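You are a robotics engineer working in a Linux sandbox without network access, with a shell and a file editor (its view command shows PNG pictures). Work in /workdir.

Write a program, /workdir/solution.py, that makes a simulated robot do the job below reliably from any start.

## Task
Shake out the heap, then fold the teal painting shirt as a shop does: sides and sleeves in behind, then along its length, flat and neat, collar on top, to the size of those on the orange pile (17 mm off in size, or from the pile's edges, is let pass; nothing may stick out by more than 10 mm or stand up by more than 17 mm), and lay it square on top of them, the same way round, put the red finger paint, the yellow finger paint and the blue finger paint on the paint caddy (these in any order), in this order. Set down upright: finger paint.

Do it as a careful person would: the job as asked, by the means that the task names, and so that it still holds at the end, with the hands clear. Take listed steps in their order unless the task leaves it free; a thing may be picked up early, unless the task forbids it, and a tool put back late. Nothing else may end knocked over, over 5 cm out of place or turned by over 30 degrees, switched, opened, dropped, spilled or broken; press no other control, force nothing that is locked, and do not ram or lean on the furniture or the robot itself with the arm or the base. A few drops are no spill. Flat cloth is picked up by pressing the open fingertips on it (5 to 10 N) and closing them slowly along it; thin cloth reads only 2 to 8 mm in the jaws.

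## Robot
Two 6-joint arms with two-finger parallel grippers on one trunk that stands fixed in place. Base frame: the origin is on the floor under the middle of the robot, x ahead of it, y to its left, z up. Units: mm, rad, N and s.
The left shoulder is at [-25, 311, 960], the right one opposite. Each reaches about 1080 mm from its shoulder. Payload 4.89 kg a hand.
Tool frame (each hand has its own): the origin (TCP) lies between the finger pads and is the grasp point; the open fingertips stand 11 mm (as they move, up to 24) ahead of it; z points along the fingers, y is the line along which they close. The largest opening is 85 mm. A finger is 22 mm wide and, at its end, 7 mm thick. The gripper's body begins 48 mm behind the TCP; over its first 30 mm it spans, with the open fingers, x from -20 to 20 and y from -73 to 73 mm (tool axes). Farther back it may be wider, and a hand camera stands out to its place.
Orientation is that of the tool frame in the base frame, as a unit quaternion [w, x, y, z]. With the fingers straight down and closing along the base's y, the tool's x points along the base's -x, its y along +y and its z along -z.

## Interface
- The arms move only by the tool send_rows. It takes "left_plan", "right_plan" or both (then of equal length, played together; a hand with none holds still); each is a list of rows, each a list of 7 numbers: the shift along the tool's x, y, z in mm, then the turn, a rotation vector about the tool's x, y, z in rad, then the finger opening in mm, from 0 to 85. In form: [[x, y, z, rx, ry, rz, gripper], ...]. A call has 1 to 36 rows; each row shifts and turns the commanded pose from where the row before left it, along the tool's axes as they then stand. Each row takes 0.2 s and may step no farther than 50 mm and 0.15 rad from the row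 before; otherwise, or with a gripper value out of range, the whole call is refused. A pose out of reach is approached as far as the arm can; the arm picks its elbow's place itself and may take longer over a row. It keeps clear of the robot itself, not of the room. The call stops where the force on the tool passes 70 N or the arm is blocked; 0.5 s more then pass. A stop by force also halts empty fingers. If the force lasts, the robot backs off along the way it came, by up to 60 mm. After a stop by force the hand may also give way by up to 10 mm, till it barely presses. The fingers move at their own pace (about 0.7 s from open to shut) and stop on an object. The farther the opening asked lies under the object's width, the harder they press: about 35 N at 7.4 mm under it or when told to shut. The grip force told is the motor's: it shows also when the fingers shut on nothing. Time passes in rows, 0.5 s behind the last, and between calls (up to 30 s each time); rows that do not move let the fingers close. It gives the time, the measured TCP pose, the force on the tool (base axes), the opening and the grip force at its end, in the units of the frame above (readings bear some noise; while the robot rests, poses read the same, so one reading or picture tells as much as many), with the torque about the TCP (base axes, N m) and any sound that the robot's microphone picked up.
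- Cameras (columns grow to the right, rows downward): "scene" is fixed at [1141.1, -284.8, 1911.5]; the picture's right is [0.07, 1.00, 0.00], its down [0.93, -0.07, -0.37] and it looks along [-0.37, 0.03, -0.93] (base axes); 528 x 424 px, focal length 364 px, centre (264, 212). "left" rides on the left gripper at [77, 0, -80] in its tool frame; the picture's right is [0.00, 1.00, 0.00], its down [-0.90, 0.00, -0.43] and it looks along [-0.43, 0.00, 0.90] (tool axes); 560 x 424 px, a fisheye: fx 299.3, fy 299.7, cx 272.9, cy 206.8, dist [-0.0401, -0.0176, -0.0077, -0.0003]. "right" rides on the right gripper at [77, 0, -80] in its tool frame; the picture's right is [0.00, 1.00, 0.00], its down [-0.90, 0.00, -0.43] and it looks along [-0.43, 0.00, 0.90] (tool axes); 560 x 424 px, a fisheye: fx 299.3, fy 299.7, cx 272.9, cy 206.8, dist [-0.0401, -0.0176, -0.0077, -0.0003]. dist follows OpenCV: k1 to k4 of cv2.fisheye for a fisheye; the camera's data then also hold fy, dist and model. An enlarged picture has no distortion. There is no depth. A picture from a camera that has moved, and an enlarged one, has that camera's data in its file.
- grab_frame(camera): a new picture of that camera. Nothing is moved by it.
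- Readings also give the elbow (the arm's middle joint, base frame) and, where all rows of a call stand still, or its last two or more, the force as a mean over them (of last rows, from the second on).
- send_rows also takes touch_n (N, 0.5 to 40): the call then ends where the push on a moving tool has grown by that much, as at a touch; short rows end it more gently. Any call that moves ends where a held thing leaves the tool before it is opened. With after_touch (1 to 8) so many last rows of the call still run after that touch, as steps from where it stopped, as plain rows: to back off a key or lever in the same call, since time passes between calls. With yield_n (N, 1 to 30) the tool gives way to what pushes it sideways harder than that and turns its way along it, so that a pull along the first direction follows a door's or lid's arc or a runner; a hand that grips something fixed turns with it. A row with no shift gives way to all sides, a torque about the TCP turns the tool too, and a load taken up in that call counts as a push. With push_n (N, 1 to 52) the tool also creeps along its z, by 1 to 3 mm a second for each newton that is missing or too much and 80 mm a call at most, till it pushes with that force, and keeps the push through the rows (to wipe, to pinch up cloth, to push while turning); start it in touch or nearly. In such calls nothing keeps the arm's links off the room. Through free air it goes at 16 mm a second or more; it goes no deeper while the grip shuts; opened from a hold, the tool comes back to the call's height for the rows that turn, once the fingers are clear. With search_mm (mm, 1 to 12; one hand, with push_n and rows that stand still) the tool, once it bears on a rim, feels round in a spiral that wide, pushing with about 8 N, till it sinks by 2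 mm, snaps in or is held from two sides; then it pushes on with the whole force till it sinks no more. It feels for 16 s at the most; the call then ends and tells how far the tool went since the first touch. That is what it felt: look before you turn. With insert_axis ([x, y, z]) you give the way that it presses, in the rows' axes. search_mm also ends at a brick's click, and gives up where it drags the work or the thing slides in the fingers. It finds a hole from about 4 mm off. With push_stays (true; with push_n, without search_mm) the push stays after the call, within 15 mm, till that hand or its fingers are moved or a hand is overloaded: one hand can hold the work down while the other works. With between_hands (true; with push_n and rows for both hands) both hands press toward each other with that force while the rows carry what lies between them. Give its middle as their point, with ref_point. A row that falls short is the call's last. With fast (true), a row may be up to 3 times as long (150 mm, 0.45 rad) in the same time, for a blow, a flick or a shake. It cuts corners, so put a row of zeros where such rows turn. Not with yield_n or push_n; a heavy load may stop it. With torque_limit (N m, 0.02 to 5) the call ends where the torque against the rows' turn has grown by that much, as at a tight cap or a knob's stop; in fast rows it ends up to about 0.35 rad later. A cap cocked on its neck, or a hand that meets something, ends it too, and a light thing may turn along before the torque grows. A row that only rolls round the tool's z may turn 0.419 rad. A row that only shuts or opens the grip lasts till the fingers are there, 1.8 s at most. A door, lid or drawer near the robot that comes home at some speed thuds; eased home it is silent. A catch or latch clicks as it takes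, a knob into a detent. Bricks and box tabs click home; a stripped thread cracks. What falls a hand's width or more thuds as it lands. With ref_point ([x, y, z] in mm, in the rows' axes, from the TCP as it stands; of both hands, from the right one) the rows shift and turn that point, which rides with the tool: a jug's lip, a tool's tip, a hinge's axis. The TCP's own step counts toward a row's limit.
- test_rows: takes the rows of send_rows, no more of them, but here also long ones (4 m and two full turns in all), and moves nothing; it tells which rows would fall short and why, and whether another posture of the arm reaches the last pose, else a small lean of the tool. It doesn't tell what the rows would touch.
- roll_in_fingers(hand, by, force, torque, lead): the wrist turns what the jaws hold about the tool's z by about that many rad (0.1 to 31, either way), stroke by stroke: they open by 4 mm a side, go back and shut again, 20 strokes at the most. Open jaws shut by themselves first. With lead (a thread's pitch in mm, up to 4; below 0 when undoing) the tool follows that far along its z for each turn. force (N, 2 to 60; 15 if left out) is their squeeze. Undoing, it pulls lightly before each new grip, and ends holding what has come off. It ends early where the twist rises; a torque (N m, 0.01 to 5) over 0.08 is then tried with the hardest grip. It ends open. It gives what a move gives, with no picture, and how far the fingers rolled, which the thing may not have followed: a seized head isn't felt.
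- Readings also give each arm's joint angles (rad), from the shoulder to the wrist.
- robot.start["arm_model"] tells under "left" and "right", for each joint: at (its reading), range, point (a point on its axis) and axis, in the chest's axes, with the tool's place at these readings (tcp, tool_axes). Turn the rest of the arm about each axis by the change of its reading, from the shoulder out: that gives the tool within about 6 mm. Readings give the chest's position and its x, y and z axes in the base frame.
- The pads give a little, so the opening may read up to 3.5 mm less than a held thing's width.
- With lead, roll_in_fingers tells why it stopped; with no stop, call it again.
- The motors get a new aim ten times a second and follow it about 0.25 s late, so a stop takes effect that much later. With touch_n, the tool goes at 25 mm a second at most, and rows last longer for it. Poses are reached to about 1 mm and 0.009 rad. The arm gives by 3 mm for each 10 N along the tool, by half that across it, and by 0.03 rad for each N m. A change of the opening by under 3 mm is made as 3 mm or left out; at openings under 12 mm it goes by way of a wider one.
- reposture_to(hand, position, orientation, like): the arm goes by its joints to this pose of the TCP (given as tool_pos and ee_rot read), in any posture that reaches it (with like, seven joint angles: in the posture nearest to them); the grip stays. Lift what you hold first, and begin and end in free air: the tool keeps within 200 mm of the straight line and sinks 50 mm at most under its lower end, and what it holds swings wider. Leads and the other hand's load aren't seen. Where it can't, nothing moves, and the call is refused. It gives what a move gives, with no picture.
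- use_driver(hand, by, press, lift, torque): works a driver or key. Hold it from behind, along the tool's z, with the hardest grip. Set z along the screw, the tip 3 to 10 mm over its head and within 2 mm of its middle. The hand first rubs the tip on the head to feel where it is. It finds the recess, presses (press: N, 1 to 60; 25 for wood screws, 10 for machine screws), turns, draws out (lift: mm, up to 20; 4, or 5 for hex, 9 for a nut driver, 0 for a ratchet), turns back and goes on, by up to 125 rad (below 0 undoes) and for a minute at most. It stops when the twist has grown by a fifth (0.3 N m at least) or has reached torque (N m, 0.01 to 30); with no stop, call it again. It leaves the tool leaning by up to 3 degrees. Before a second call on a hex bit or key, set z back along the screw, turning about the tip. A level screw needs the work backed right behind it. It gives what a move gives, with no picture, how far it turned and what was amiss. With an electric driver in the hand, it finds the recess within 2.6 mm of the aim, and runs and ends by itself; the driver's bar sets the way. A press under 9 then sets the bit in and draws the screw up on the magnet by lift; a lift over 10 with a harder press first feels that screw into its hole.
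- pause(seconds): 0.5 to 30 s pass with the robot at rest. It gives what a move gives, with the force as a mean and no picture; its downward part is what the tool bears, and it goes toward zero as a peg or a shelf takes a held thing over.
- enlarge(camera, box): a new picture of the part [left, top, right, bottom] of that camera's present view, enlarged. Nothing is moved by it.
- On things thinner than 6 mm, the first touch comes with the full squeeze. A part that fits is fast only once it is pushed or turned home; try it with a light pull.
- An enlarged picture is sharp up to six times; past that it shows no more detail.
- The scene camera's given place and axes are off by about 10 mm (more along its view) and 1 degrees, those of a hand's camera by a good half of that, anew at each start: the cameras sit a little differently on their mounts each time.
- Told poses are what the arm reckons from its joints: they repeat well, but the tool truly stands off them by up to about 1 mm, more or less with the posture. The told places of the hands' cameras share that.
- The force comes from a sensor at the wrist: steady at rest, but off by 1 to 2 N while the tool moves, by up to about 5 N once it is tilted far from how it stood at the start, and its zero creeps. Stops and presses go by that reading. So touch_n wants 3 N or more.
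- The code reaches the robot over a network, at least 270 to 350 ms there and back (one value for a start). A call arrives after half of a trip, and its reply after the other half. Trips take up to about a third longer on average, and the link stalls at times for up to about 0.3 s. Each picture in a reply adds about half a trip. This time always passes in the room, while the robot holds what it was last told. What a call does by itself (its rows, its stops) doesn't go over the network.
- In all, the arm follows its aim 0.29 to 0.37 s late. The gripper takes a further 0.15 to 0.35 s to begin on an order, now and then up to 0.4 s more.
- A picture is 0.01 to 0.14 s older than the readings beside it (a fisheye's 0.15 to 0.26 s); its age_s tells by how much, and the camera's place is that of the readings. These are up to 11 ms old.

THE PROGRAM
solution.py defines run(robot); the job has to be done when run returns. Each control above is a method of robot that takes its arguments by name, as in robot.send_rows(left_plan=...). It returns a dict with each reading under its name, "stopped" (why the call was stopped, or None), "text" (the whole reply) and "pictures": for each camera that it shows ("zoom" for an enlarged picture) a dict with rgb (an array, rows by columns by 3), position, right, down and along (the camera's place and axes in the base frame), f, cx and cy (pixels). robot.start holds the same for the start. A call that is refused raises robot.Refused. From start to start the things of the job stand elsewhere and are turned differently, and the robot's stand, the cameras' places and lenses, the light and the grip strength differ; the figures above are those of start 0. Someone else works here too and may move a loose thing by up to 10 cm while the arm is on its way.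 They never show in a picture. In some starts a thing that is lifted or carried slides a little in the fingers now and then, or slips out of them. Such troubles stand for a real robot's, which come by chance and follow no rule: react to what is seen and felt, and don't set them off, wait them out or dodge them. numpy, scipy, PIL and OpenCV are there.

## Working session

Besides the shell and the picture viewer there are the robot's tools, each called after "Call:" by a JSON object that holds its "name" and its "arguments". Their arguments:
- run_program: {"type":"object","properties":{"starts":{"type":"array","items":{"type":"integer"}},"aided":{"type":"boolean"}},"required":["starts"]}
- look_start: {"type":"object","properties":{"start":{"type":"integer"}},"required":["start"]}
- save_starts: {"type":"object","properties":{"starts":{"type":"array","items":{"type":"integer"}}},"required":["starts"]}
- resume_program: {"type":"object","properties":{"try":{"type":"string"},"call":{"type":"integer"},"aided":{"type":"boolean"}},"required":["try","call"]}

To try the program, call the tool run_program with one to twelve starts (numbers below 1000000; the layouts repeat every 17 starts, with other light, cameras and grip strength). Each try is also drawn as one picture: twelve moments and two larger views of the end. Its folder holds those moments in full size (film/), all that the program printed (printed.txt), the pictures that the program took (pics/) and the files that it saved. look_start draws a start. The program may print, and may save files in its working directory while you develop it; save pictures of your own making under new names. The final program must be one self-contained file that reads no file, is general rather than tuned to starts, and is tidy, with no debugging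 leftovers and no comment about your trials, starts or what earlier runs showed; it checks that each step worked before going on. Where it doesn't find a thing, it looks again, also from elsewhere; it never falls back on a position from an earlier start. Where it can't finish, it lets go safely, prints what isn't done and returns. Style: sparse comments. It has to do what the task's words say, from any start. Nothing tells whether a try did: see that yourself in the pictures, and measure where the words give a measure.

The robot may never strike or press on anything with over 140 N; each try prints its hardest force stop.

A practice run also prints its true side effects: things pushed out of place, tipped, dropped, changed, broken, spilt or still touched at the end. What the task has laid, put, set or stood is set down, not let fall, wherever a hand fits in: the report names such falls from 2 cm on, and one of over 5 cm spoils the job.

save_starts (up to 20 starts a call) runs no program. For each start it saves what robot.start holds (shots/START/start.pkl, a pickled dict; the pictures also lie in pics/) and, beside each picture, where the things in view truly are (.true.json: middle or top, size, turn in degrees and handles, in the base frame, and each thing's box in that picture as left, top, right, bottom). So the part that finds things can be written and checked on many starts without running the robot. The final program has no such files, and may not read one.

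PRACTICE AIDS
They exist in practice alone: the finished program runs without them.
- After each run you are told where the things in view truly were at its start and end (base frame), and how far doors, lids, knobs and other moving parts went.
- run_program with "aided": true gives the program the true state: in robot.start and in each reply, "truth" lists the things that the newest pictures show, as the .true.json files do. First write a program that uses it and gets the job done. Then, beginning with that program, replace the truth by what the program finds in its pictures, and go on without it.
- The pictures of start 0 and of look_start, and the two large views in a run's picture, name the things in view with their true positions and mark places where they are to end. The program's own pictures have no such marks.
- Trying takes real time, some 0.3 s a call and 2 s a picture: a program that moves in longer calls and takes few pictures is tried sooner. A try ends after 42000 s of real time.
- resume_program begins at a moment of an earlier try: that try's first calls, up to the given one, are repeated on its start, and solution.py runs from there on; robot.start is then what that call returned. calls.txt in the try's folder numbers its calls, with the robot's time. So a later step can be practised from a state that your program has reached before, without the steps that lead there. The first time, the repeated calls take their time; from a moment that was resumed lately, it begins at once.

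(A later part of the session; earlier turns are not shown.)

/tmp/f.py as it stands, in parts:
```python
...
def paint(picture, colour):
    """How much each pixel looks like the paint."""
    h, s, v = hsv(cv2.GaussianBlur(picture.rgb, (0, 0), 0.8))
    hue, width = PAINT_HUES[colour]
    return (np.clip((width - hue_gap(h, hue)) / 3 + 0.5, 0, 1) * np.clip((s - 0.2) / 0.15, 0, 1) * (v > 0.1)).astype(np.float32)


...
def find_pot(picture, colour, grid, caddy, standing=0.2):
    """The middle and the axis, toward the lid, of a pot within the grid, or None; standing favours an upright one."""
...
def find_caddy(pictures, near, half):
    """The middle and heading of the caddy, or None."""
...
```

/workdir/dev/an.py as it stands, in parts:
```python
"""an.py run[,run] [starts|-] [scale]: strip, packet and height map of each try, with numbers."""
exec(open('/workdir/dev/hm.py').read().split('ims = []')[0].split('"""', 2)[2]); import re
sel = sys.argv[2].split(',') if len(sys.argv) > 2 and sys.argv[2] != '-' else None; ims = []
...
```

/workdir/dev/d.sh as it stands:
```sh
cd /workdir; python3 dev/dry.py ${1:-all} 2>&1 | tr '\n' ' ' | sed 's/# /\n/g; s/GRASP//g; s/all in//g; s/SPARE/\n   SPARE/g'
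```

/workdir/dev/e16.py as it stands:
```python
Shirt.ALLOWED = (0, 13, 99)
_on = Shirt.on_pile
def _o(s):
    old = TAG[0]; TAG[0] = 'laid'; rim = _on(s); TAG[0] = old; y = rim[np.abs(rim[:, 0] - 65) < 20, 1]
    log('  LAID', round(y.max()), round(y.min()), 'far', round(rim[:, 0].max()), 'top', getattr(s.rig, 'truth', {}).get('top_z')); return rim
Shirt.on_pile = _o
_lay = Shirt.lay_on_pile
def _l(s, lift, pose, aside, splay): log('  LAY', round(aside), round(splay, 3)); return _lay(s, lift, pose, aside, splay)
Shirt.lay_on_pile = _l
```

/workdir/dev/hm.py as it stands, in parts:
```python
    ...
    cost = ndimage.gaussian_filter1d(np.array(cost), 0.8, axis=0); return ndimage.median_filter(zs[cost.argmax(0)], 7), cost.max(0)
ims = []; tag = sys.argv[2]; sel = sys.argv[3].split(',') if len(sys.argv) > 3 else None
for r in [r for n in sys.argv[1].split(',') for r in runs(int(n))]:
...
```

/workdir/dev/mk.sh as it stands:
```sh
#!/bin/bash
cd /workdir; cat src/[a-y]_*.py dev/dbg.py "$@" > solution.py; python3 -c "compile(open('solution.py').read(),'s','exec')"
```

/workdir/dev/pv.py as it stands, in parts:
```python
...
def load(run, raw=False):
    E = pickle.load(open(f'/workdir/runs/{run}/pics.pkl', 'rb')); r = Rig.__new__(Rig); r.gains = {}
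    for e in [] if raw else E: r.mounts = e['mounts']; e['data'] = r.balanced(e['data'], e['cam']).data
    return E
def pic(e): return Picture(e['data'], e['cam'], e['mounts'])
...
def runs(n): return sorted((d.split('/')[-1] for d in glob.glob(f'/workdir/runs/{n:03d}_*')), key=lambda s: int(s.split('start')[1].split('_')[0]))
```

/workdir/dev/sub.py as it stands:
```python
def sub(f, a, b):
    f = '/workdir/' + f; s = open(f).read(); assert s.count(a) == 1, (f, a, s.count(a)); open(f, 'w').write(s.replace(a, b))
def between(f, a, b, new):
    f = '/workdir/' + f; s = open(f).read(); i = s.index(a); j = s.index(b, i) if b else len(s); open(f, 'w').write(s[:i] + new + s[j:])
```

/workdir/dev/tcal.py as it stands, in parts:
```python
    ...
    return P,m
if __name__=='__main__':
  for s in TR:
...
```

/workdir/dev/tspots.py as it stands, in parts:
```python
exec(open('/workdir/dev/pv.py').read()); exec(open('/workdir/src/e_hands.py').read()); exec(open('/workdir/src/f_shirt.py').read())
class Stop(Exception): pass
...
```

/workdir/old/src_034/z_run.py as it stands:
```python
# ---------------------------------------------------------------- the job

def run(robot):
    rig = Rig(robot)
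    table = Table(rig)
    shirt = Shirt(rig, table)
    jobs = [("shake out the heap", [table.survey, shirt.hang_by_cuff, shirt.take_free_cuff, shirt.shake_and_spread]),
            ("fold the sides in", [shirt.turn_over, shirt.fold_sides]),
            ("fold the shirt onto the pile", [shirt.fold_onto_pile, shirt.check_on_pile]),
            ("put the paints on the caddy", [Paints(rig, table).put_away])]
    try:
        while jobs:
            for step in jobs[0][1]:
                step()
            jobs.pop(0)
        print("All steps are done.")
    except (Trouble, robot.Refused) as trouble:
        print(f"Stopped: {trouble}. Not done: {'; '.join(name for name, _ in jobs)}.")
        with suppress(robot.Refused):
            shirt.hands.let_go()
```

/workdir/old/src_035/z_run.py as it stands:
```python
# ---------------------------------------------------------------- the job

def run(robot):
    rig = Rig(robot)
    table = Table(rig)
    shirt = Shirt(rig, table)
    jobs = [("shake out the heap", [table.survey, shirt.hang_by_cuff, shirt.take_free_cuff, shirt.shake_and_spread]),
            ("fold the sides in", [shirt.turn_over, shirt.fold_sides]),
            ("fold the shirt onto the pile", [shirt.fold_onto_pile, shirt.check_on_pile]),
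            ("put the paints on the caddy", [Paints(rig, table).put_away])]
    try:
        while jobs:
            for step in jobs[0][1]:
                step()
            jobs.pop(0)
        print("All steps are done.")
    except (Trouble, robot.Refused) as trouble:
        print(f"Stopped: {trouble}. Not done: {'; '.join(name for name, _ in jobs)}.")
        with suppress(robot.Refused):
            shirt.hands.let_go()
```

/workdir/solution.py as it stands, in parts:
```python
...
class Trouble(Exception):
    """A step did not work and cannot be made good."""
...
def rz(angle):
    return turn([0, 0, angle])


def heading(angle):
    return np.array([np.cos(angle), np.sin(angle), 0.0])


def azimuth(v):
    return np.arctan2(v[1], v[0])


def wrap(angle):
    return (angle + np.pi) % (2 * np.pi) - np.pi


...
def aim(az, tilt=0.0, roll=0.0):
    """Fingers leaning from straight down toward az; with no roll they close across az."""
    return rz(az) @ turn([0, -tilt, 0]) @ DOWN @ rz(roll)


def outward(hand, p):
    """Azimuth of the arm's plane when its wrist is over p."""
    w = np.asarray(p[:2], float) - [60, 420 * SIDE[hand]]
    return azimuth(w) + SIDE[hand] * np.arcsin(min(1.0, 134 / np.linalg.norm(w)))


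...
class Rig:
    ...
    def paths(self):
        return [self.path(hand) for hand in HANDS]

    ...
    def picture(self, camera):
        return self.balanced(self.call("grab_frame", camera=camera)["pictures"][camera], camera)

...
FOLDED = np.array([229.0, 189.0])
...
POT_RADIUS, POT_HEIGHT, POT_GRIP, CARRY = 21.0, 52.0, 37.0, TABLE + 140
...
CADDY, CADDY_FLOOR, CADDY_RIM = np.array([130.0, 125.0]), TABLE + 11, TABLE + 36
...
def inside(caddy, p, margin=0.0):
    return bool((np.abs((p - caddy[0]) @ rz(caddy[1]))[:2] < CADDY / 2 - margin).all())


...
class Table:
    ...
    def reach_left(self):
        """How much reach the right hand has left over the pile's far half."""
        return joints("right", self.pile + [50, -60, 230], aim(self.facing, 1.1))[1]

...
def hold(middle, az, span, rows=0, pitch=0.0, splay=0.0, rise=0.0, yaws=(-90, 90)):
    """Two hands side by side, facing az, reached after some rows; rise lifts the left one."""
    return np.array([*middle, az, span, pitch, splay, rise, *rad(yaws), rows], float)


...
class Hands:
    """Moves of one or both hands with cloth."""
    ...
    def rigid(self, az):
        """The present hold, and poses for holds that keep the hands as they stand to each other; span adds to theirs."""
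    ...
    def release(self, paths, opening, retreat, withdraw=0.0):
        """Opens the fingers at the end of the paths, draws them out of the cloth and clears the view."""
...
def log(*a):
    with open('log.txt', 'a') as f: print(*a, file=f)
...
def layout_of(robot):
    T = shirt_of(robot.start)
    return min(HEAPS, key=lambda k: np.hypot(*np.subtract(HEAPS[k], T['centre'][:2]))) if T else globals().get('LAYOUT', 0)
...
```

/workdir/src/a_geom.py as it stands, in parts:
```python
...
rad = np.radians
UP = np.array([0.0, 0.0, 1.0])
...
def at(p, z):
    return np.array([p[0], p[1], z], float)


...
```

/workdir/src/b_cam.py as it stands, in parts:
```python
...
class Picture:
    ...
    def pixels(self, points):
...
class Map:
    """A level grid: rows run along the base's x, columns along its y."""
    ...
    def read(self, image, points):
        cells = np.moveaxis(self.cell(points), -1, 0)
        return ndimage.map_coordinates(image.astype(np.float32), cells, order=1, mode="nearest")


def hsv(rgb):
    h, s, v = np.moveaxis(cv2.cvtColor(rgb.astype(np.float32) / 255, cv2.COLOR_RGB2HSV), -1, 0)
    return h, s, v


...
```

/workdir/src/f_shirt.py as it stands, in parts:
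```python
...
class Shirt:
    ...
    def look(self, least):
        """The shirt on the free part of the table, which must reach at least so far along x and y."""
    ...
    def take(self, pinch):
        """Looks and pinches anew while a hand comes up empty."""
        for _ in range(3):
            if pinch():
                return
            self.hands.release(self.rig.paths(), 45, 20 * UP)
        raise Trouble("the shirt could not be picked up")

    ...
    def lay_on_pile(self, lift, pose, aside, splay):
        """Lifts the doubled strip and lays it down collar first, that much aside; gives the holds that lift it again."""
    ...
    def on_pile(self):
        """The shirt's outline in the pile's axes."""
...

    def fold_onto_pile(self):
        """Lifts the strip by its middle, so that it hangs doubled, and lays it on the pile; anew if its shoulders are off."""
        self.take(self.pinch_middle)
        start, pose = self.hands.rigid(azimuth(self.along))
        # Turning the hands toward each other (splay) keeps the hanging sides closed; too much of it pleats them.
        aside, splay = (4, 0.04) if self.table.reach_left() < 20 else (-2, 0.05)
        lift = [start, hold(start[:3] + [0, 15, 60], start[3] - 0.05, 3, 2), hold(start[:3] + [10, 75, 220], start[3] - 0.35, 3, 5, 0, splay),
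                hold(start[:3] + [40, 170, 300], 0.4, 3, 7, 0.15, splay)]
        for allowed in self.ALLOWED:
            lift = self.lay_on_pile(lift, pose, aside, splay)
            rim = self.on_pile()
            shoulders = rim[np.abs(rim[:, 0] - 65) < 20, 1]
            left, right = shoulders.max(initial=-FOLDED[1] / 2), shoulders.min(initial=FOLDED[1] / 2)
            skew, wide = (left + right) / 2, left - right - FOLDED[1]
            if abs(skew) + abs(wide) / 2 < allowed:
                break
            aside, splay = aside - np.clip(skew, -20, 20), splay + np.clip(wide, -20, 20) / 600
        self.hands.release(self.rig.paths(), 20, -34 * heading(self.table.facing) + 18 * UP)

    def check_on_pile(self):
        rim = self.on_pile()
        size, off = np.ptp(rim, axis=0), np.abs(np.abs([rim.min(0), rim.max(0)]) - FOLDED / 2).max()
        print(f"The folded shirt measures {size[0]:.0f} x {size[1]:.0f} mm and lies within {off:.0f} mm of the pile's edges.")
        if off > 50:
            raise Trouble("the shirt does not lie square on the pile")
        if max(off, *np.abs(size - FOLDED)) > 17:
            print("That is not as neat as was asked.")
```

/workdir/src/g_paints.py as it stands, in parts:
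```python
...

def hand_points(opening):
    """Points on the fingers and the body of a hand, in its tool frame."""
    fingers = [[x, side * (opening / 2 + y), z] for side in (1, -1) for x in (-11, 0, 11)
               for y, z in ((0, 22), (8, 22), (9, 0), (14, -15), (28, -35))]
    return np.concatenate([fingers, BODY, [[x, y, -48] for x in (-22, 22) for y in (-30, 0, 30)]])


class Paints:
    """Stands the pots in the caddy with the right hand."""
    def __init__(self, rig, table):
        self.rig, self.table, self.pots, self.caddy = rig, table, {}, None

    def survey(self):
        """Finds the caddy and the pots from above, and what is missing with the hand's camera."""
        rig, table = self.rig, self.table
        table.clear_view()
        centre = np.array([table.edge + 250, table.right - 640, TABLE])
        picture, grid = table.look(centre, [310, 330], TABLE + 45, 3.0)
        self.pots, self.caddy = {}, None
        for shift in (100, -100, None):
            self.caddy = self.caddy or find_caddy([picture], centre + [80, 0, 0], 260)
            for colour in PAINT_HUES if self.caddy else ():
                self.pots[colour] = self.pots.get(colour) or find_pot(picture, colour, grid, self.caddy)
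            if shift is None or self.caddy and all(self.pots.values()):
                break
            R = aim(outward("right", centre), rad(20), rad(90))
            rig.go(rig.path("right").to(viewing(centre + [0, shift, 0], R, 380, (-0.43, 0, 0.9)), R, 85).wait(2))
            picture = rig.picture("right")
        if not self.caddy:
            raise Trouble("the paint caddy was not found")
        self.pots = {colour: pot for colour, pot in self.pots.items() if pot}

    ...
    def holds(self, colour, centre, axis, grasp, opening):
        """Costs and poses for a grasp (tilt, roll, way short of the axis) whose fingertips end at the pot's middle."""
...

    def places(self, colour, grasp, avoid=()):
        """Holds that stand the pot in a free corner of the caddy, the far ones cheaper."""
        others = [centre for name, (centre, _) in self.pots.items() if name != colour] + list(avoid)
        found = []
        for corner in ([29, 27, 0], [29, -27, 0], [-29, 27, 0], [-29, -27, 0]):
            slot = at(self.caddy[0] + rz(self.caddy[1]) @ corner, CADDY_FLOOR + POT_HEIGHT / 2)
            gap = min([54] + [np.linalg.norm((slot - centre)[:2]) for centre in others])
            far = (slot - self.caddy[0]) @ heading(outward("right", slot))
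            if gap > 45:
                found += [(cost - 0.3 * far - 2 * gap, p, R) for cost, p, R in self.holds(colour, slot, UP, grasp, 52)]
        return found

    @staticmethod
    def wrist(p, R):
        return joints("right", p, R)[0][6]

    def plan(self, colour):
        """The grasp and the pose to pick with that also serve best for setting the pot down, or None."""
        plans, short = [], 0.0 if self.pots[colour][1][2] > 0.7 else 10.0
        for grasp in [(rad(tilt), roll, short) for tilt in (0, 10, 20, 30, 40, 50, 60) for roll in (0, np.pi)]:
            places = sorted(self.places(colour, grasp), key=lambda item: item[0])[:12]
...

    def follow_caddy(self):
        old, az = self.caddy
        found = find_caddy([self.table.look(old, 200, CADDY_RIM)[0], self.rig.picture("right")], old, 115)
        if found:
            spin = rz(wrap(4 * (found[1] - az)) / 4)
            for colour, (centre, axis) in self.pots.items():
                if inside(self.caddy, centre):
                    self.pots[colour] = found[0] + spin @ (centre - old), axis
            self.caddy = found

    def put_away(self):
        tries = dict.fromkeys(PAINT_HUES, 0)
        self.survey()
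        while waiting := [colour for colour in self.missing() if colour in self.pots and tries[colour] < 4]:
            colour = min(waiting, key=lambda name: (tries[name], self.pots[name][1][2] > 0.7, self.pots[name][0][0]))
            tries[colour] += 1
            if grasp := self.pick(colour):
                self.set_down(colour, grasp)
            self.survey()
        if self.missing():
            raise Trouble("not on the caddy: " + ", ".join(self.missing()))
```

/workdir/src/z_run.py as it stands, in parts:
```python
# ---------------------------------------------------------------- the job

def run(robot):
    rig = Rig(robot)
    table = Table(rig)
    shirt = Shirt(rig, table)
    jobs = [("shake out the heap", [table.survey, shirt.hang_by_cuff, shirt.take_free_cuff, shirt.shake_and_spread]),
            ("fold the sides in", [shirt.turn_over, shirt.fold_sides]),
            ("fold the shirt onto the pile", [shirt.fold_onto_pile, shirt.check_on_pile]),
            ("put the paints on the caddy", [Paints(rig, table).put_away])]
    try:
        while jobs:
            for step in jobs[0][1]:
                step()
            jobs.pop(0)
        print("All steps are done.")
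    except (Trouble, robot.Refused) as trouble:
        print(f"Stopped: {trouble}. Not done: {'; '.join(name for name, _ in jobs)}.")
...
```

```bash
cd /workdir; for d in runs/036_*; do s=${d##*start}; echo "$s L$((s%17)) $(grep -h 'LAY\|LAID\|ahead' $d/log.txt | tr -s ' ' | tr '\n' ' ' | sed 's/pitch [0-9.]*//g')"; done; grep -n "pots\|== pick\|-> pick\|== set_down\|TROUBLE\|SHORT" runs/036_start327/log.txt | cut -c1-220
```

```text
323 L0  LAY -2 0.05  ahead 104   LAID 87 -97 far 105 top 822.0  LAY 3 0.043  ahead 104   LAID 88 -106 far 109 top 817.0  LAID 88 -108 far 110 top 817.0 
324 L1  LAY 4 0.04  ahead 64   LAID 105 -99 far 114 top 818.0  LAY 1 0.065  ahead 64   LAID 107 -103 far 114 top 818.0  LAID 107 -103 far 116 top 818.0 
325 L2  LAY 4 0.04  ahead 88   LAID 103 -87 far 109 top 824.0  LAY -4 0.041  ahead 92   LAID 99 -96 far 111 top 821.0  LAID 98 -97 far 112 top 821.0 
327 L4  LAY 4 0.04  ahead 64   LAID 88 -112 far 105 top 819.0  LAY 16 0.059  ahead 60   LAID 97 -109 far 101 top 817.0  LAY 21 0.087  ahead 56   LAID 103 -103 far 102 top 819.0  LAID 103 -102 far 102 top 822.0 
328 L5  LAY -2 0.05  ahead 104   LAID 97 -83 far 104 top 823.0  LAY -9 0.035  ahead 104   LAID 101 -98 far 106 top 823.0  LAID 100 -100 far 109 top 820.0 
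330 L7  LAY 4 0.04  ahead 60   LAID 103 -111 far 115 top 827.0  LAY 8 0.073  ahead 60   LAID 107 -110 far 115 top 824.0  LAY 9 0.107  ahead 56   LAID 111 -107 far 114 top 824.0  LAID 110 -108 far 115 top 825.0 
333 L10  LAY -2 0.05  ahead 104   LAID 99 -85 far 114 top 829.0  LAY -9 0.042  ahead 104   LAID 101 -92 far 114 top 823.0  LAID 102 -94 far 117 top 822.0 
336 L13  LAY 4 0.04  ahead 72   LAID 104 -98 far 119 top 820.0  LAY 1 0.063  ahead 76   LAID 103 -108 far 122 top 820.0  LAY 4 0.096  ahead 72   LAID 105 -108 far 122 top 818.0  LAID 105 -109 far 123 top 819.0 
338 L15  LAY -2 0.05  ahead 104   LAID 84 -111 far 110 top 823.0  LAY 11 0.06  ahead 104   LAID 91 -108 far 107 top 817.0  LAY 20 0.077  ahead 104   LAID 94 -108 far 107 top 818.0  LAID 94 -108 far 107 top 816.0 
339 L16  LAY 4 0.04  ahead 20   LAID 108 -90 far 101 top 834.0  LAY -5 0.054  ahead 36   LAID 102 -106 far 107 top 828.0  LAID 102 -106 far 106 top 829.0 
353 L13  LAY 4 0.04  ahead 72   LAID 96 -103 far 104 top 825.0  LAY 7 0.056  ahead 72   LAID 103 -104 far 103 top 823.0  LAID 104 -103 far 106 top 822.0 
356 L16  LAY 4 0.04  ahead 32   LAID 105 -93 far 119 top 826.0  LAY -2 0.056  ahead 44   LAID 102 -104 far 116 top 825.0  LAID 103 -106 far 119 top 825.0 
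10:  spots ('left', [778, 343, 742], 'az', 23, 'tilt', 0)
36:  spots ('left', [700, 46, 744], 'az', -88, 'tilt', 0) ('right', [711, -242, 744], 'az', -268, 'tilt', 0)
46:  spots ('left', [656, -181, 744], 'az', 0, 'tilt', 0) ('right', [894, -187, 744], 'az', 0, 'tilt', 5)
58:  spots ('left', [642, -119, 744], 'az', 1, 'tilt', 25) ('right', [720, -118, 744], 'az', 1, 'tilt', 30)
90:pots {'red': ([739, -500, 772], 0), 'yellow': ([743, -585, 772], 1), 'blue': ([672, -546, 773], 3)} caddy [942, -531, 776] 71
91:== pick
97:  -> pick 0.2 3.1 0.0
98:== set_down
107:pots {'red': ([740, -500, 772], 0), 'yellow': ([743, -584, 773], 4), 'blue': ([944, -557, 777], 1)} caddy [942, -531, 776] 71
108:== pick
114:  -> pick 0.2 3.1 0.0
115:== set_down
124:pots {'red': ([968, -506, 778], 1), 'yellow': ([743, -584, 772], 0), 'blue': ([943, -556, 778], 3)} caddy [943, -531, 776] 71
125:== pick
128:pots {'red': ([968, -507, 778], 3), 'yellow': ([743, -584, 772], 1), 'blue': ([947, -558, 777], 0)} caddy [943, -531, 776] 71
129:== pick
132:pots {'red': ([968, -506, 778], 2), 'yellow': ([743, -584, 772], 1), 'blue': ([946, -556, 777], 0)} caddy [943, -531, 776] 71
133:== pick
136:pots {'red': ([968, -506, 778], 2), 'yellow': ([743, -584, 772], 1), 'blue': ([947, -556, 777], 0)} caddy [943, -531, 776] 71
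137:== pick
140:pots {'red': ([968, -507, 778], 3), 'yellow': ([743, -584, 772], 0), 'blue': ([944, -556, 778], 2)} caddy [943, -531, 776] 71
141:TROUBLE not on the caddy: yellow
```

```bash
cd /workdir; sed -n 124,141p runs/036_start327/log.txt | cut -c1-200; cat > /tmp/t.py <<'E'
exec(open('/workdir/dev/hm.py').read().split('ims = []')[0].split('"""', 2)[2])
E = load('036_start327'); es = [e for e in E if e['tag'] == 'pick']
ims = []
for e in es:
    p = pic(e); caddy = (np.array([943, -531, 776.]), rad(71)); c = np.array([743, -584, 772.])
    print(e['n'], find_pot(p, 'yellow', Map(c, 130, 792, 3.0), caddy, 0.6), p.pixels(c + 26 * UP).round())
p = pic(es[-1]); uv = p.pixels(c + 26 * UP).astype(int); print(p.rgb[uv[1], uv[0]], [round(float(x[uv[1], uv[0]]), 2) for x in hsv(p.rgb)])
Image.fromarray(np.concatenate([p.rgb, np.repeat((paint(p, 'yellow') * 255).astype(np.uint8)[..., None], 3, 2)], 1)).save('/workdir/pics/y.png')
E
python3 /tmp/t.py; sed -n 1,12p dev/hm.py | cut -c1-200
```

```text
pots {'red': ([968, -506, 778], 1), 'yellow': ([743, -584, 772], 0), 'blue': ([943, -556, 778], 3)} caddy [943, -531, 776] 71
== pick
123 send r6 t=333.2 |l[488,208,961]F[0,0,0]o84.8|r[519,-402,962]F[0,0,0]o85.3
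125 send r8 t=343.6 |r[784,-348,987]F[0,0,0]o85.3
pots {'red': ([968, -507, 778], 3), 'yellow': ([743, -584, 772], 1), 'blue': ([947, -558, 777], 0)} caddy [943, -531, 776] 71
== pick
127 send r6 t=351.2 |l[488,208,961]F[0,0,0]o84.8|r[519,-401,962]F[0,0,0]o85.3
129 send r8 t=361.3 |r[784,-349,987]F[0,0,0]o85.3
pots {'red': ([968, -506, 778], 2), 'yellow': ([743, -584, 772], 1), 'blue': ([946, -556, 777], 0)} caddy [943, -531, 776] 71
== pick
131 send r6 t=368.9 |l[488,208,961]F[0,0,0]o84.8|r[519,-401,962]F[0,0,0]o85.3
133 send r8 t=379.2 |r[784,-348,987]F[0,0,0]o85.3
pots {'red': ([968, -506, 778], 2), 'yellow': ([743, -584, 772], 1), 'blue': ([947, -556, 777], 0)} caddy [943, -531, 776] 71
== pick
135 send r6 t=386.8 |l[488,208,961]F[0,1,0]o84.8|r[519,-402,962]F[0,0,-1]o85.3
137 send r8 t=397.1 |r[784,-348,987]F[0,0,0]o85.3
pots {'red': ([968, -507, 778], 3), 'yellow': ([743, -584, 772], 0), 'blue': ([944, -556, 778], 2)} caddy [943, -531, 776] 71
TROUBLE not on the caddy: yellow
90 (array([ 743.90384381, -584.86734993,  772.09219572]), array([-0.00323482, -0.00298595,  0.99999031])) [190. 112.]
107 (array([ 744.03052973, -585.45416024,  772.15352752]), array([ 0.00216284, -0.00701853,  0.99997303])) [395. 250.]
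[172 143  36] [47.21, 0.79, 0.67]
"""hm.py run[,run] tag [starts]: height maps by plane sweep."""
exec(open('/workdir/dev/pv.py').read())
def heights(ps, place, zs):
    cost = []
    for z in zs:
        pts = place.copy(); pts[..., 2] = z; G = []; V = []
        for p in ps:
            rgb = p.sample(pts).astype(np.float32); g = np.log(rgb.sum(-1) + 20); g = cv2.GaussianBlur(g, (0, 0), .6) - cv2.GaussianBlur(g, (0, 0), 2.5)
            G.append(g / np.sqrt(cv2.GaussianBlur(g * g, (0, 0), 3) + 1e-5))
        cost.append(sum(cv2.GaussianBlur(a * b, (0, 0), 3.5) for i, a in enumerate(G) for b in G[:i]) / (len(G) * (len(G) - 1) / 2))
    cost = ndimage.gaussian_filter1d(np.array(cost), 0.8, axis=0); return ndimage.median_filter(zs[cost.argmax(0)], 7), cost.max(0)
ims = []; tag = sys.argv[2]; sel = sys.argv[3].split(',') if len(sys.argv) > 3 else None
```

View /workdir/pics/y.png

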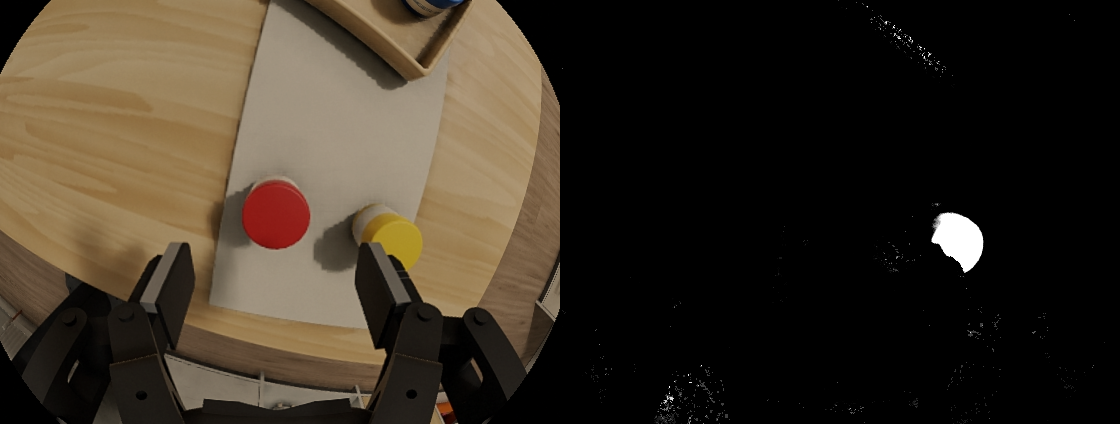

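```bash
cd /workdir; sed -n 90,124p runs/036_start327/log.txt | cut -c1-200; for d in runs/03[456]_*; do s=${d##*start}; n=$(awk '/== set_down/{f=1} /^pots/{f=0} f' $d/log.txt | grep -c "touch\|push"); echo -n "$s:L$((s%17)):$n "; done
```

```text
pots {'red': ([739, -500, 772], 0), 'yellow': ([743, -585, 772], 1), 'blue': ([672, -546, 773], 3)} caddy [942, -531, 776] 71
== pick
89 send r5 t=240.6 |r[673,-545,880]F[0,0,0]o65.9
91 send r3 t=244.5 |r[672,-548,842]F[0,-1,0]o65.9
92 send r2 t=247.3 |r[672,-548,797]F[1,0,0]o65.9
93 send r3 t=249.6 |r[672,-548,797]F[0,-1,0]o41.6
94 send r2 t=251.5 |r[672,-548,880]F[1,0,-1]o41.6
  -> pick 0.2 3.1 0.0
== set_down
95 send r4 t=254.9 |r[958,-566,880]F[0,0,-1]o41.6
== follow_caddy
98 send r3 t=258.3 |r[948,-563,870]F[0,0,0]o41.6
99 send r5 t=262.4 stopped in row 8 (right hand): the force on the tool changed by as muc|r[948,-563,802]F[1,-1,1]o41.6
100 send r2 t=264.0 |r[948,-563,802]F[1,-1,0]o52.5
101 send r2 t=265.8 |r[947,-564,879]F[0,0,0]o52.5
102 send r3 t=269.1 |l[488,208,961]F[0,0,0]o84.8|r[519,-401,961]F[0,0,0]o52.5
104 send r8 t=279.2 |r[784,-349,987]F[0,0,0]o85.3
pots {'red': ([740, -500, 772], 0), 'yellow': ([743, -584, 773], 4), 'blue': ([944, -557, 777], 1)} caddy [942, -531, 776] 71
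== pick
106 send r3 t=284.2 |r[740,-499,880]F[0,0,1]o66.4
108 send r3 t=287.6 |r[739,-501,842]F[0,0,0]o66.4
109 send r2 t=290.5 |r[739,-500,797]F[0,0,0]o66.4
110 send r2 t=292.1 |r[739,-500,797]F[0,0,1]o41.6
111 send r3 t=293.9 |r[739,-501,880]F[0,0,0]o41.6
  -> pick 0.2 3.1 0.0
== set_down
112 send r4 t=297.0 |r[977,-512,879]F[0,0,-1]o41.6
== follow_caddy
115 send r3 t=300.3 |r[967,-509,869]F[0,0,0]o41.6
116 send r5 t=304.4 stopped in row 8 (right hand): the force on the tool changed by as muc|r[968,-509,800]F[0,0,0]o41.6
117 send r2 t=306.0 |r[968,-509,800]F[0,0,0]o52.5
118 send r2 t=307.8 |r[968,-508,880]F[0,0,0]o52.5
119 send r6 t=315.4 |l[488,208,961]F[0,0,0]o84.8|r[519,-402,962]F[0,-1,0]o52.5
121 send r7 t=325.5 |r[784,-348,987]F[0,0,0]o85.3
pots {'red': ([968, -506, 778], 1), 'yellow': ([743, -584, 772], 0), 'blue': ([943, -556, 778], 3)} caddy [943, -531, 776] 71
272:L0:0 273:L1:0 274:L2:0 275:L3:0 276:L4:0 277:L5:0 278:L6:0 279:L7:0 281:L9:0 284:L12:0 285:L13:0 288:L16:0 290:L1:0 291:L2:0 292:L3:0 293:L4:0 295:L6:0 296:L7:0 302:L13:0 305:L16:0 307:L1:0 313:L7:0 319:L13:0 322:L16:0 323:L0:0 324:L1:0 325:L2:0 327:L4:0 328:L5:0 330:L7:0 333:L10:0 336:L13:0 338:L15:0 339:L16:0 353:L13:0 356:L16:0 
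```

```bash
cd /workdir; cat > dev/cf.py <<'E'
exec(open('/workdir/dev/hm.py').read().split('ims = []')[0].split('"""', 2)[2]); import re
from multiprocessing import Pool
def one(r):
    E = load(r); out = []
    def truth(i):
        for e in E[i::-1]:
            for t in e['truth'] or []:
                if 'caddy' in t['name']: return at(t['centre'], 776), rad(t['yaw'])
    for i, e in enumerate(E):
        if e['tag'] == 'follow_caddy' and e['cam'] == 'right':
            c, az = truth(i); s = [x for x in E[:i] if x['tag'] == 'psurvey' and x['zoom']][-1]; row = []
            for ps in ([s], [E[i - 1], e], [E[i - 1]], [e]):
                f = find_caddy([pic(x) for x in ps], c, 60); row.append(round(np.linalg.norm(f[0] - c)) if f else -1)
            out.append(row)
    return r, out
if __name__ == '__main__':
    for r, out in Pool(4).map(one, [r for n in sys.argv[1].split(',') for r in runs(int(n))]): print(r[-3:], 'L%d' % (int(r[-3:]) % 17), str(out).replace(' ', ''))
E
nproc; time python3 dev/cf.py 34,35,36
```

```text
2
272 L0 [[5,5,5,11],[5,0,5,1],[5,5,14,5]]
273 L1 [[2,-1,-1,1],[2,-1,-1,-1],[2,1,2,1]]
274 L2 [[2,2,-1,2],[1,1,1,1],[1,-1,-1,7]]
275 L3 [[5,4,5,3],[4,4,-1,4],[4,4,5,6]]
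276 L4 [[3,3,3,1],[3,3,4,3],[3,3,4,2]]
277 L5 [[0,-1,-1,2],[2,9,2,8],[1,-1,-1,1]]
278 L6 [[2,2,-1,3],[2,2,3,2],[3,3,4,3]]
279 L7 [[3,3,11,2],[3,3,3,3],[3,3,5,9]]
281 L9 [[3,12,15,20],[3,2,3,1],[3,1,1,1]]
284 L12 [[3,3,5,3],[5,3,5,2],[4,4,9,2]]
285 L13 [[15,2,15,4],[15,2,15,3],[1,1,2,7],[1,-1,-1,2]]
288 L16 [[2,2,2,1],[2,2,7,2],[2,1,2,2]]
290 L1 [[2,2,7,2],[4,3,2,3],[4,4,4,-1]]
291 L2 [[0,0,0,0],[0,0,0,2],[1,0,2,2]]
292 L3 [[2,3,-1,1],[2,-1,13,3],[4,3,3,1]]
293 L4 [[2,2,2,3],[2,-1,-1,1],[2,1,18,1]]
295 L6 [[3,-1,11,3],[3,3,3,3],[3,4,4,3]]
296 L7 [[0,1,0,2],[2,3,12,3],[2,2,2,3]]
302 L13 [[5,-1,4,-1],[5,3,4,2],[3,3,2,2]]
305 L16 [[1,2,1,2],[2,1,1,1],[2,2,2,1]]
307 L1 [[1,-1,8,1],[1,1,1,1],[2,2,2,1]]
313 L7 [[2,1,2,0],[2,1,16,1],[2,1,16,7]]
319 L13 [[7,-1,-1,-1],[7,5,7,5],[7,3,8,2]]
322 L16 [[1,1,2,2],[1,1,1,1],[1,0,2,2]]
323 L0 [[2,2,14,2],[3,-1,-1,2],[3,3,2,4]]
324 L1 [[1,1,1,2],[1,1,0,2],[2,2,11,2]]
325 L2 [[3,-1,-1,4],[4,3,-1,3],[4,2,4,2]]
327 L4 [[2,13,3,14],[2,12,3,-1]]
328 L5 [[3,2,-1,0],[1,1,1,7],[3,1,2,1]]
330 L7 [[3,2,9,2],[3,2,3,2],[3,2,3,2]]
333 L10 [[2,2,6,2],[2,2,2,-1],[2,2,2,2]]
336 L13 [[5,-1,5,4],[5,5,6,5],[5,-1,5,12]]
338 L15 [[2,1,4,1],[2,1,1,1],[2,2,2,2]]
339 L16 [[2,2,22,2],[2,3,4,3],[2,2,2,0]]
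353 L13 [[18,-1,-1,8],[3,2,2,2],[3,4,17,4]]
356 L16 [[2,2,7,2],[2,1,1,2],[2,1,2,1]]
real	1m12.492s
user	2m18.833s
sys	0m3.980s
```

```bash
cd /workdir; sed -i 's/for ps in (\[s\], \[E\[i - 1\], e\], \[E\[i - 1\]\], \[e\]):/for ps in ([s, e], [s, E[i - 1], e]):/' dev/cf.py; python3 dev/cf.py 34,35,36 | tr '\n' ' '
```

```text
272 L0 [[5,5],[-1,5],[4,4]] 273 L1 [[0,1],[1,1],[2,2]] 274 L2 [[2,2],[1,1],[1,1]] 275 L3 [[3,4],[4,4],[4,4]] 276 L4 [[3,3],[3,3],[3,3]] 277 L5 [[0,0],[1,2],[1,1]] 278 L6 [[3,2],[2,2],[3,3]] 279 L7 [[3,3],[3,3],[2,3]] 281 L9 [[1,2],[2,3],[1,1]] 284 L12 [[3,3],[3,4],[4,4]] 285 L13 [[2,2],[2,14],[0,1],[2,-1]] 288 L16 [[2,2],[2,2],[1,2]] 290 L1 [[2,2],[3,2],[4,4]] 291 L2 [[0,0],[0,0],[0,0]] 292 L3 [[2,3],[3,3],[2,3]] 293 L4 [[2,2],[1,2],[2,2]] 295 L6 [[3,3],[3,3],[3,4]] 296 L7 [[1,1],[2,3],[2,2]] 302 L13 [[-1,3],[3,5],[3,3]] 305 L16 [[2,1],[1,1],[2,2]] 307 L1 [[1,1],[0,1],[2,2]] 313 L7 [[1,1],[1,1],[1,1]] 319 L13 [[-1,-1],[5,6],[4,6]] 322 L16 [[1,1],[0,1],[0,0]] 323 L0 [[2,2],[2,2],[3,3]] 324 L1 [[1,1],[2,1],[2,2]] 325 L2 [[3,4],[3,3],[2,2]] 327 L4 [[13,13],[1,2]] 328 L5 [[2,2],[1,1],[2,2]] 330 L7 [[2,3],[2,3],[2,3]] 333 L10 [[2,2],[2,2],[2,2]] 336 L13 [[3,4],[5,5],[3,4]] 338 L15 [[1,2],[1,1],[2,2]] 339 L16 [[2,2],[2,2],[1,2]] 353 L13 [[3,3],[2,2],[3,2]] 356 L16 [[2,2],[2,2],[1,2]] 
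```

```bash
cd /workdir; python3 - <<'E'
exec(open('/workdir/dev/sub.py').read())
f='src/f_shirt.py'
between(f, "    def fold_onto_pile(self):", "    def check_on_pile", '''    def fold_onto_pile(self):
        """Lifts the strip by its middle, so that it hangs doubled, and lays it on the pile."""
        self.take(self.pinch_middle)
        start, pose = self.hands.rigid(azimuth(self.along))
        # Turning the hands toward each other (splay) keeps the hanging sides closed; too much of it pleats them.
        aside, splay = 3 if self.table.reach_left() < 20 else -2, 0.045
        lift = [start, hold(start[:3] + [0, 15, 60], start[3] - 0.05, 3, 2),
                hold(start[:3] + [10, 75, 220], start[3] - 0.35, 3, 5, 0, splay), hold(start[:3] + [40, 170, 300], 0.4, 3, 7, 0.15, splay)]
        lift = self.lay_on_pile(lift, pose, aside, splay)
        rim = self.on_pile()
        shoulders = rim[np.abs(rim[:, 0] - 65) < 20, 1]
        left, right = shoulders.max(initial=0), shoulders.min(initial=0)
        skew, wide = np.clip([(left + right) / 2, left - right - FOLDED[1]], -20, 20)
        # Laying it again widens it, which helps only where the shoulders lie too narrow or aside.
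        if wide < -6 or wide < 14 and abs(skew) + abs(wide) / 2 > 15:
            self.lay_on_pile(lift, pose, aside - 1.2 * skew, splay + (wide + 6) / 600)
        self.hands.release(self.rig.paths(), 20, -34 * heading(self.table.facing) + 18 * UP)

''')
f='src/g_paints.py'
sub(f, '''def hand_points(opening):''', '''CORNERS = [[x, y, 0] for x in (29, -29) for y in (27, -27)]
WALLS = [[17.5 * i, 16.5 * j, 0] for i in range(-2, 3) for j in range(-2, 3) if 2 in (abs(i), abs(j))]


def hand_points(opening):''')
sub(f, '''        self.rig, self.table, self.pots, self.caddy = rig, table, {}, None
''', '''        self.rig, self.table, self.pots, self.caddy, self.view = rig, table, {}, None, None
''')
sub(f, '''        self.pots, self.caddy = {}, None
        for shift''', '''        self.pots, self.caddy, self.view = {}, None, picture
        for shift''')
between(f, "    def places(self", "    @staticmethod", '''    def places(self, colour, grasp, avoid=()):
        """Holds that stand the pot in a free corner of the caddy, or else along a wall; the far ones are cheaper."""
        others = [centre for name, (centre, _) in self.pots.items() if name != colour] + list(avoid)
        found = []
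        for offsets, extra in ((CORNERS, 0), (WALLS, 50)):
            for offset in () if found else offsets:
                slot = at(self.caddy[0] + rz(self.caddy[1]) @ offset, CADDY_FLOOR + POT_HEIGHT / 2)
                gap = min([54] + [np.linalg.norm((slot - centre)[:2]) for centre in others])
                far = (slot - self.caddy[0]) @ heading(outward("right", slot))
                if gap > 45:
                    found += [(cost + extra - 0.3 * far - 2 * gap, p, R) for cost, p, R in self.holds(colour, slot, UP, grasp, 52)]
        return found

''')
between(f, "    def follow_caddy(self):", "    def put_away", '''    def follow_caddy(self):
        """Where the caddy has not been moved, the survey's view of it is the better one: no arm hides it there."""
        (old, az), near = self.caddy, self.rig.picture("right")
        view = self.table.look(old, 200, CADDY_RIM)[0]
        found = find_caddy([view, near], old, 115)
        if not found or np.linalg.norm(found[0] - old) < 22:
            self.caddy = find_caddy([self.view, near], old, 25) or self.caddy
            return
        spin = rz(wrap(4 * (found[1] - az)) / 4)
        for colour, (centre, axis) in self.pots.items():
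            if inside(self.caddy, centre):
                self.pots[colour] = found[0] + spin @ (centre - old), axis
        self.caddy, self.view = found, view

''')
E
sed -i '/^Shirt.ALLOWED/d' dev/e16.py; dev/mk.sh dev/e15.py dev/e16.py; dev/d.sh 4,6,16 | cut -c1-250; grep -l "follow_caddy" runs/0{29,3}*/log.txt | wc -l; grep -h "caddy" runs/036_start353/log.txt | cut -c1-200
cat > /tmp/t.py <<'E'
exec(open('/workdir/solution.py').read().split('import time, pickle')[0])
class T: edge = 591
class G: told = {'right': (np.array([519, -402, 962.]), aim(rad(100)))}
p = Paints(G, T); p.caddy = np.array([943, -531, 776.]), rad(71)
p.pots = {'red': (np.array([968, -506, 778.]), UP), 'yellow': (np.array([743, -584, 772.]), UP), 'blue': (np.array([946, -556, 777.]), UP)}
import time; t = time.time(); g = p.plan('yellow'); print(g[0], time.time() - t); print([x[1].round() for x in sorted(p.places('yellow', g[0]), key=lambda i: i[0])[:3]])
E
python3 /tmp/t.py
```

```text
4 t 247   tilts [25, 30]   ahead 88 pitch 1.1  far 22  blue [ 10. 180.]  red [10.  0.]  yellow [0. 0.] 
6 t 245   tilts [40, 20]   ahead 104 pitch 0.5    
   SPARE table fold_onto_pile left 70 17 / 19  far 155    
   SPARE table fold_onto_pile left 71 0 / 32  blue [ 40. 180.]  red [40.  0.]  yellow [ 20. 180.] 
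16 t 244   tilts [30, 25]   ahead 40 pitch 1.1  far -75  blue [ 20. 180.]  yellow [10.  0.]  red [ 10. 180.] 
41
pots {'red': ([809, -416, 773], 2), 'yellow': ([839, -496, 772], 0), 'blue': ([757, -478, 772], 1)} caddy [1001, -485, 776] 119
== follow_caddy
pots {'red': ([809, -416, 772], 1), 'yellow': ([839, -496, 772], 0), 'blue': ([1034, -489, 777], 0)} caddy [1009, -499, 776] 119
pots {'red': ([812, -415, 773], 3), 'yellow': ([839, -496, 772], 0), 'blue': ([1035, -489, 777], 0)} caddy [1009, -499, 776] 119
== follow_caddy
pots {'red': ([814, -414, 773], 2), 'yellow': ([1000, -538, 777], 0), 'blue': ([1034, -489, 777], 0)} caddy [1008, -499, 776] 120
== follow_caddy
pots {'red': ([974, -491, 778], 2), 'yellow': ([1000, -537, 777], 0), 'blue': ([1033, -490, 777], 0)} caddy [1008, -498, 776] 119
(np.float64(0.0), 0, 0.0) 1.0253775119781494
[array([ 917., -504.,  800.]), array([ 912., -520.,  800.]), array([ 917., -504.,  800.])]
```

```bash
cd /workdir; awk '/^pots/{n++} n==2||n==3' runs/036_start353/log.txt | cut -c1-170 | head -24; for d in runs/03[456]_*; do s=${d##*start}; n=$(grep -c "== pick" $d/log.txt); [ $n != 3 ] && echo -n "$s:L$((s%17)):$n "; done
```

```text
pots {'red': ([809, -416, 772], 1), 'yellow': ([839, -496, 772], 0), 'blue': ([1034, -489, 777], 0)} caddy [1009, -499, 776] 119
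== pick
103 send r4 t=262.5 |r[809,-416,878]F[1,0,0]o66.3
105 send r2 t=265.7 |r[810,-416,841]F[0,0,0]o66.3
106 send r2 t=268.5 |r[810,-416,796]F[1,0,0]o66.3
107 send r2 t=270.2 |r[810,-416,796]F[1,0,0]o41.5
108 send r3 t=272.2 stopped in row 4 (right hand): the held thing left the tool; the comma|r[809,-416,879]F[1,0,0]o37.5
109 send r6 t=278.8 |l[542,268,960]F[0,0,0]o84.9|r[572,-342,960]F[0,0,0]o37.2
111 send r8 t=288.5 |r[828,-296,986]F[-1,0,1]o84.9
pots {'red': ([812, -415, 773], 3), 'yellow': ([839, -496, 772], 0), 'blue': ([1035, -489, 777], 0)} caddy [1009, -499, 776] 119
== pick
113 send r4 t=293.2 |r[839,-496,880]F[1,0,1]o66.0
115 send r2 t=296.3 |r[839,-496,838]F[0,0,0]o66.0
116 send r2 t=299.0 |r[839,-496,793]F[1,0,1]o66.0
117 send r2 t=300.8 |r[839,-496,793]F[1,0,1]o41.5
118 send r2 t=302.5 |r[839,-496,879]F[1,0,-1]o41.5
  -> pick 1.0 3.1 0.0
== set_down
119 send r3 t=305.0 |r[999,-537,879]F[1,0,0]o41.2
== follow_caddy
122 send r3 t=308.1 |r[1000,-539,866]F[1,0,0]o41.2
123 send r5 t=312.2 stopped in row 8 (right hand): the force on the tool changed by as muc|r[1000,-538,796]F[1,0,1]o41.2
124 send r2 t=313.7 |r[1000,-538,796]F[1,0,1]o52.1
125 send r2 t=315.5 |r[999,-539,880]F[0,0,0]o52.1
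273:L1:4 275:L3:4 276:L4:4 279:L7:4 284:L12:4 292:L3:4 305:L16:4 307:L1:4 323:L0:4 327:L4:6 330:L7:4 339:L16:4 353:L13:4 
```

```bash
cd /workdir; cat > dev/e17.py <<'E'
_run = run
def run(robot):
    k = layout_of(robot); seen = [0]
    def boom(*a, **kw): log('BOOM'); raise Trouble('forced')
    _h = Hands.check_hold
    def nth(n):
        def f(s, *a):
            seen[0] += 1
            if seen[0] == n: boom()
            _h(s, *a)
        Hands.check_hold = f
    if k == 0: nth(1)
    if k == 9: nth(3)
    if k == 14: nth(7)
    if k == 12:
        for n in 'hang_by_cuff take_free_cuff shake_and_spread turn_over fold_sides fold_onto_pile check_on_pile'.split(): setattr(Shirt, n, lambda s: None)
        Paints.follow_caddy = boom
    if k == 11:
        _p = Hands.pinch; count = [0]
        def p(s, *a):
            count[0] += 1; ok = _p(s, *a); return ok and count[0] % 2 == 0
        Hands.pinch = p
        _f = find_orange; c2 = [0]
        def f(pic): c2[0] += 1; return _f(pic) if c2[0] > 1 else None
        globals()['find_orange'] = f
    _run(robot)
E
dev/mk.sh src/z_run.py dev/e17.py; tail -3 solution.py
```

```text
        def f(pic): c2[0] += 1; return _f(pic) if c2[0] > 1 else None
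        globals()['find_orange'] = f
    _run(robot)
```

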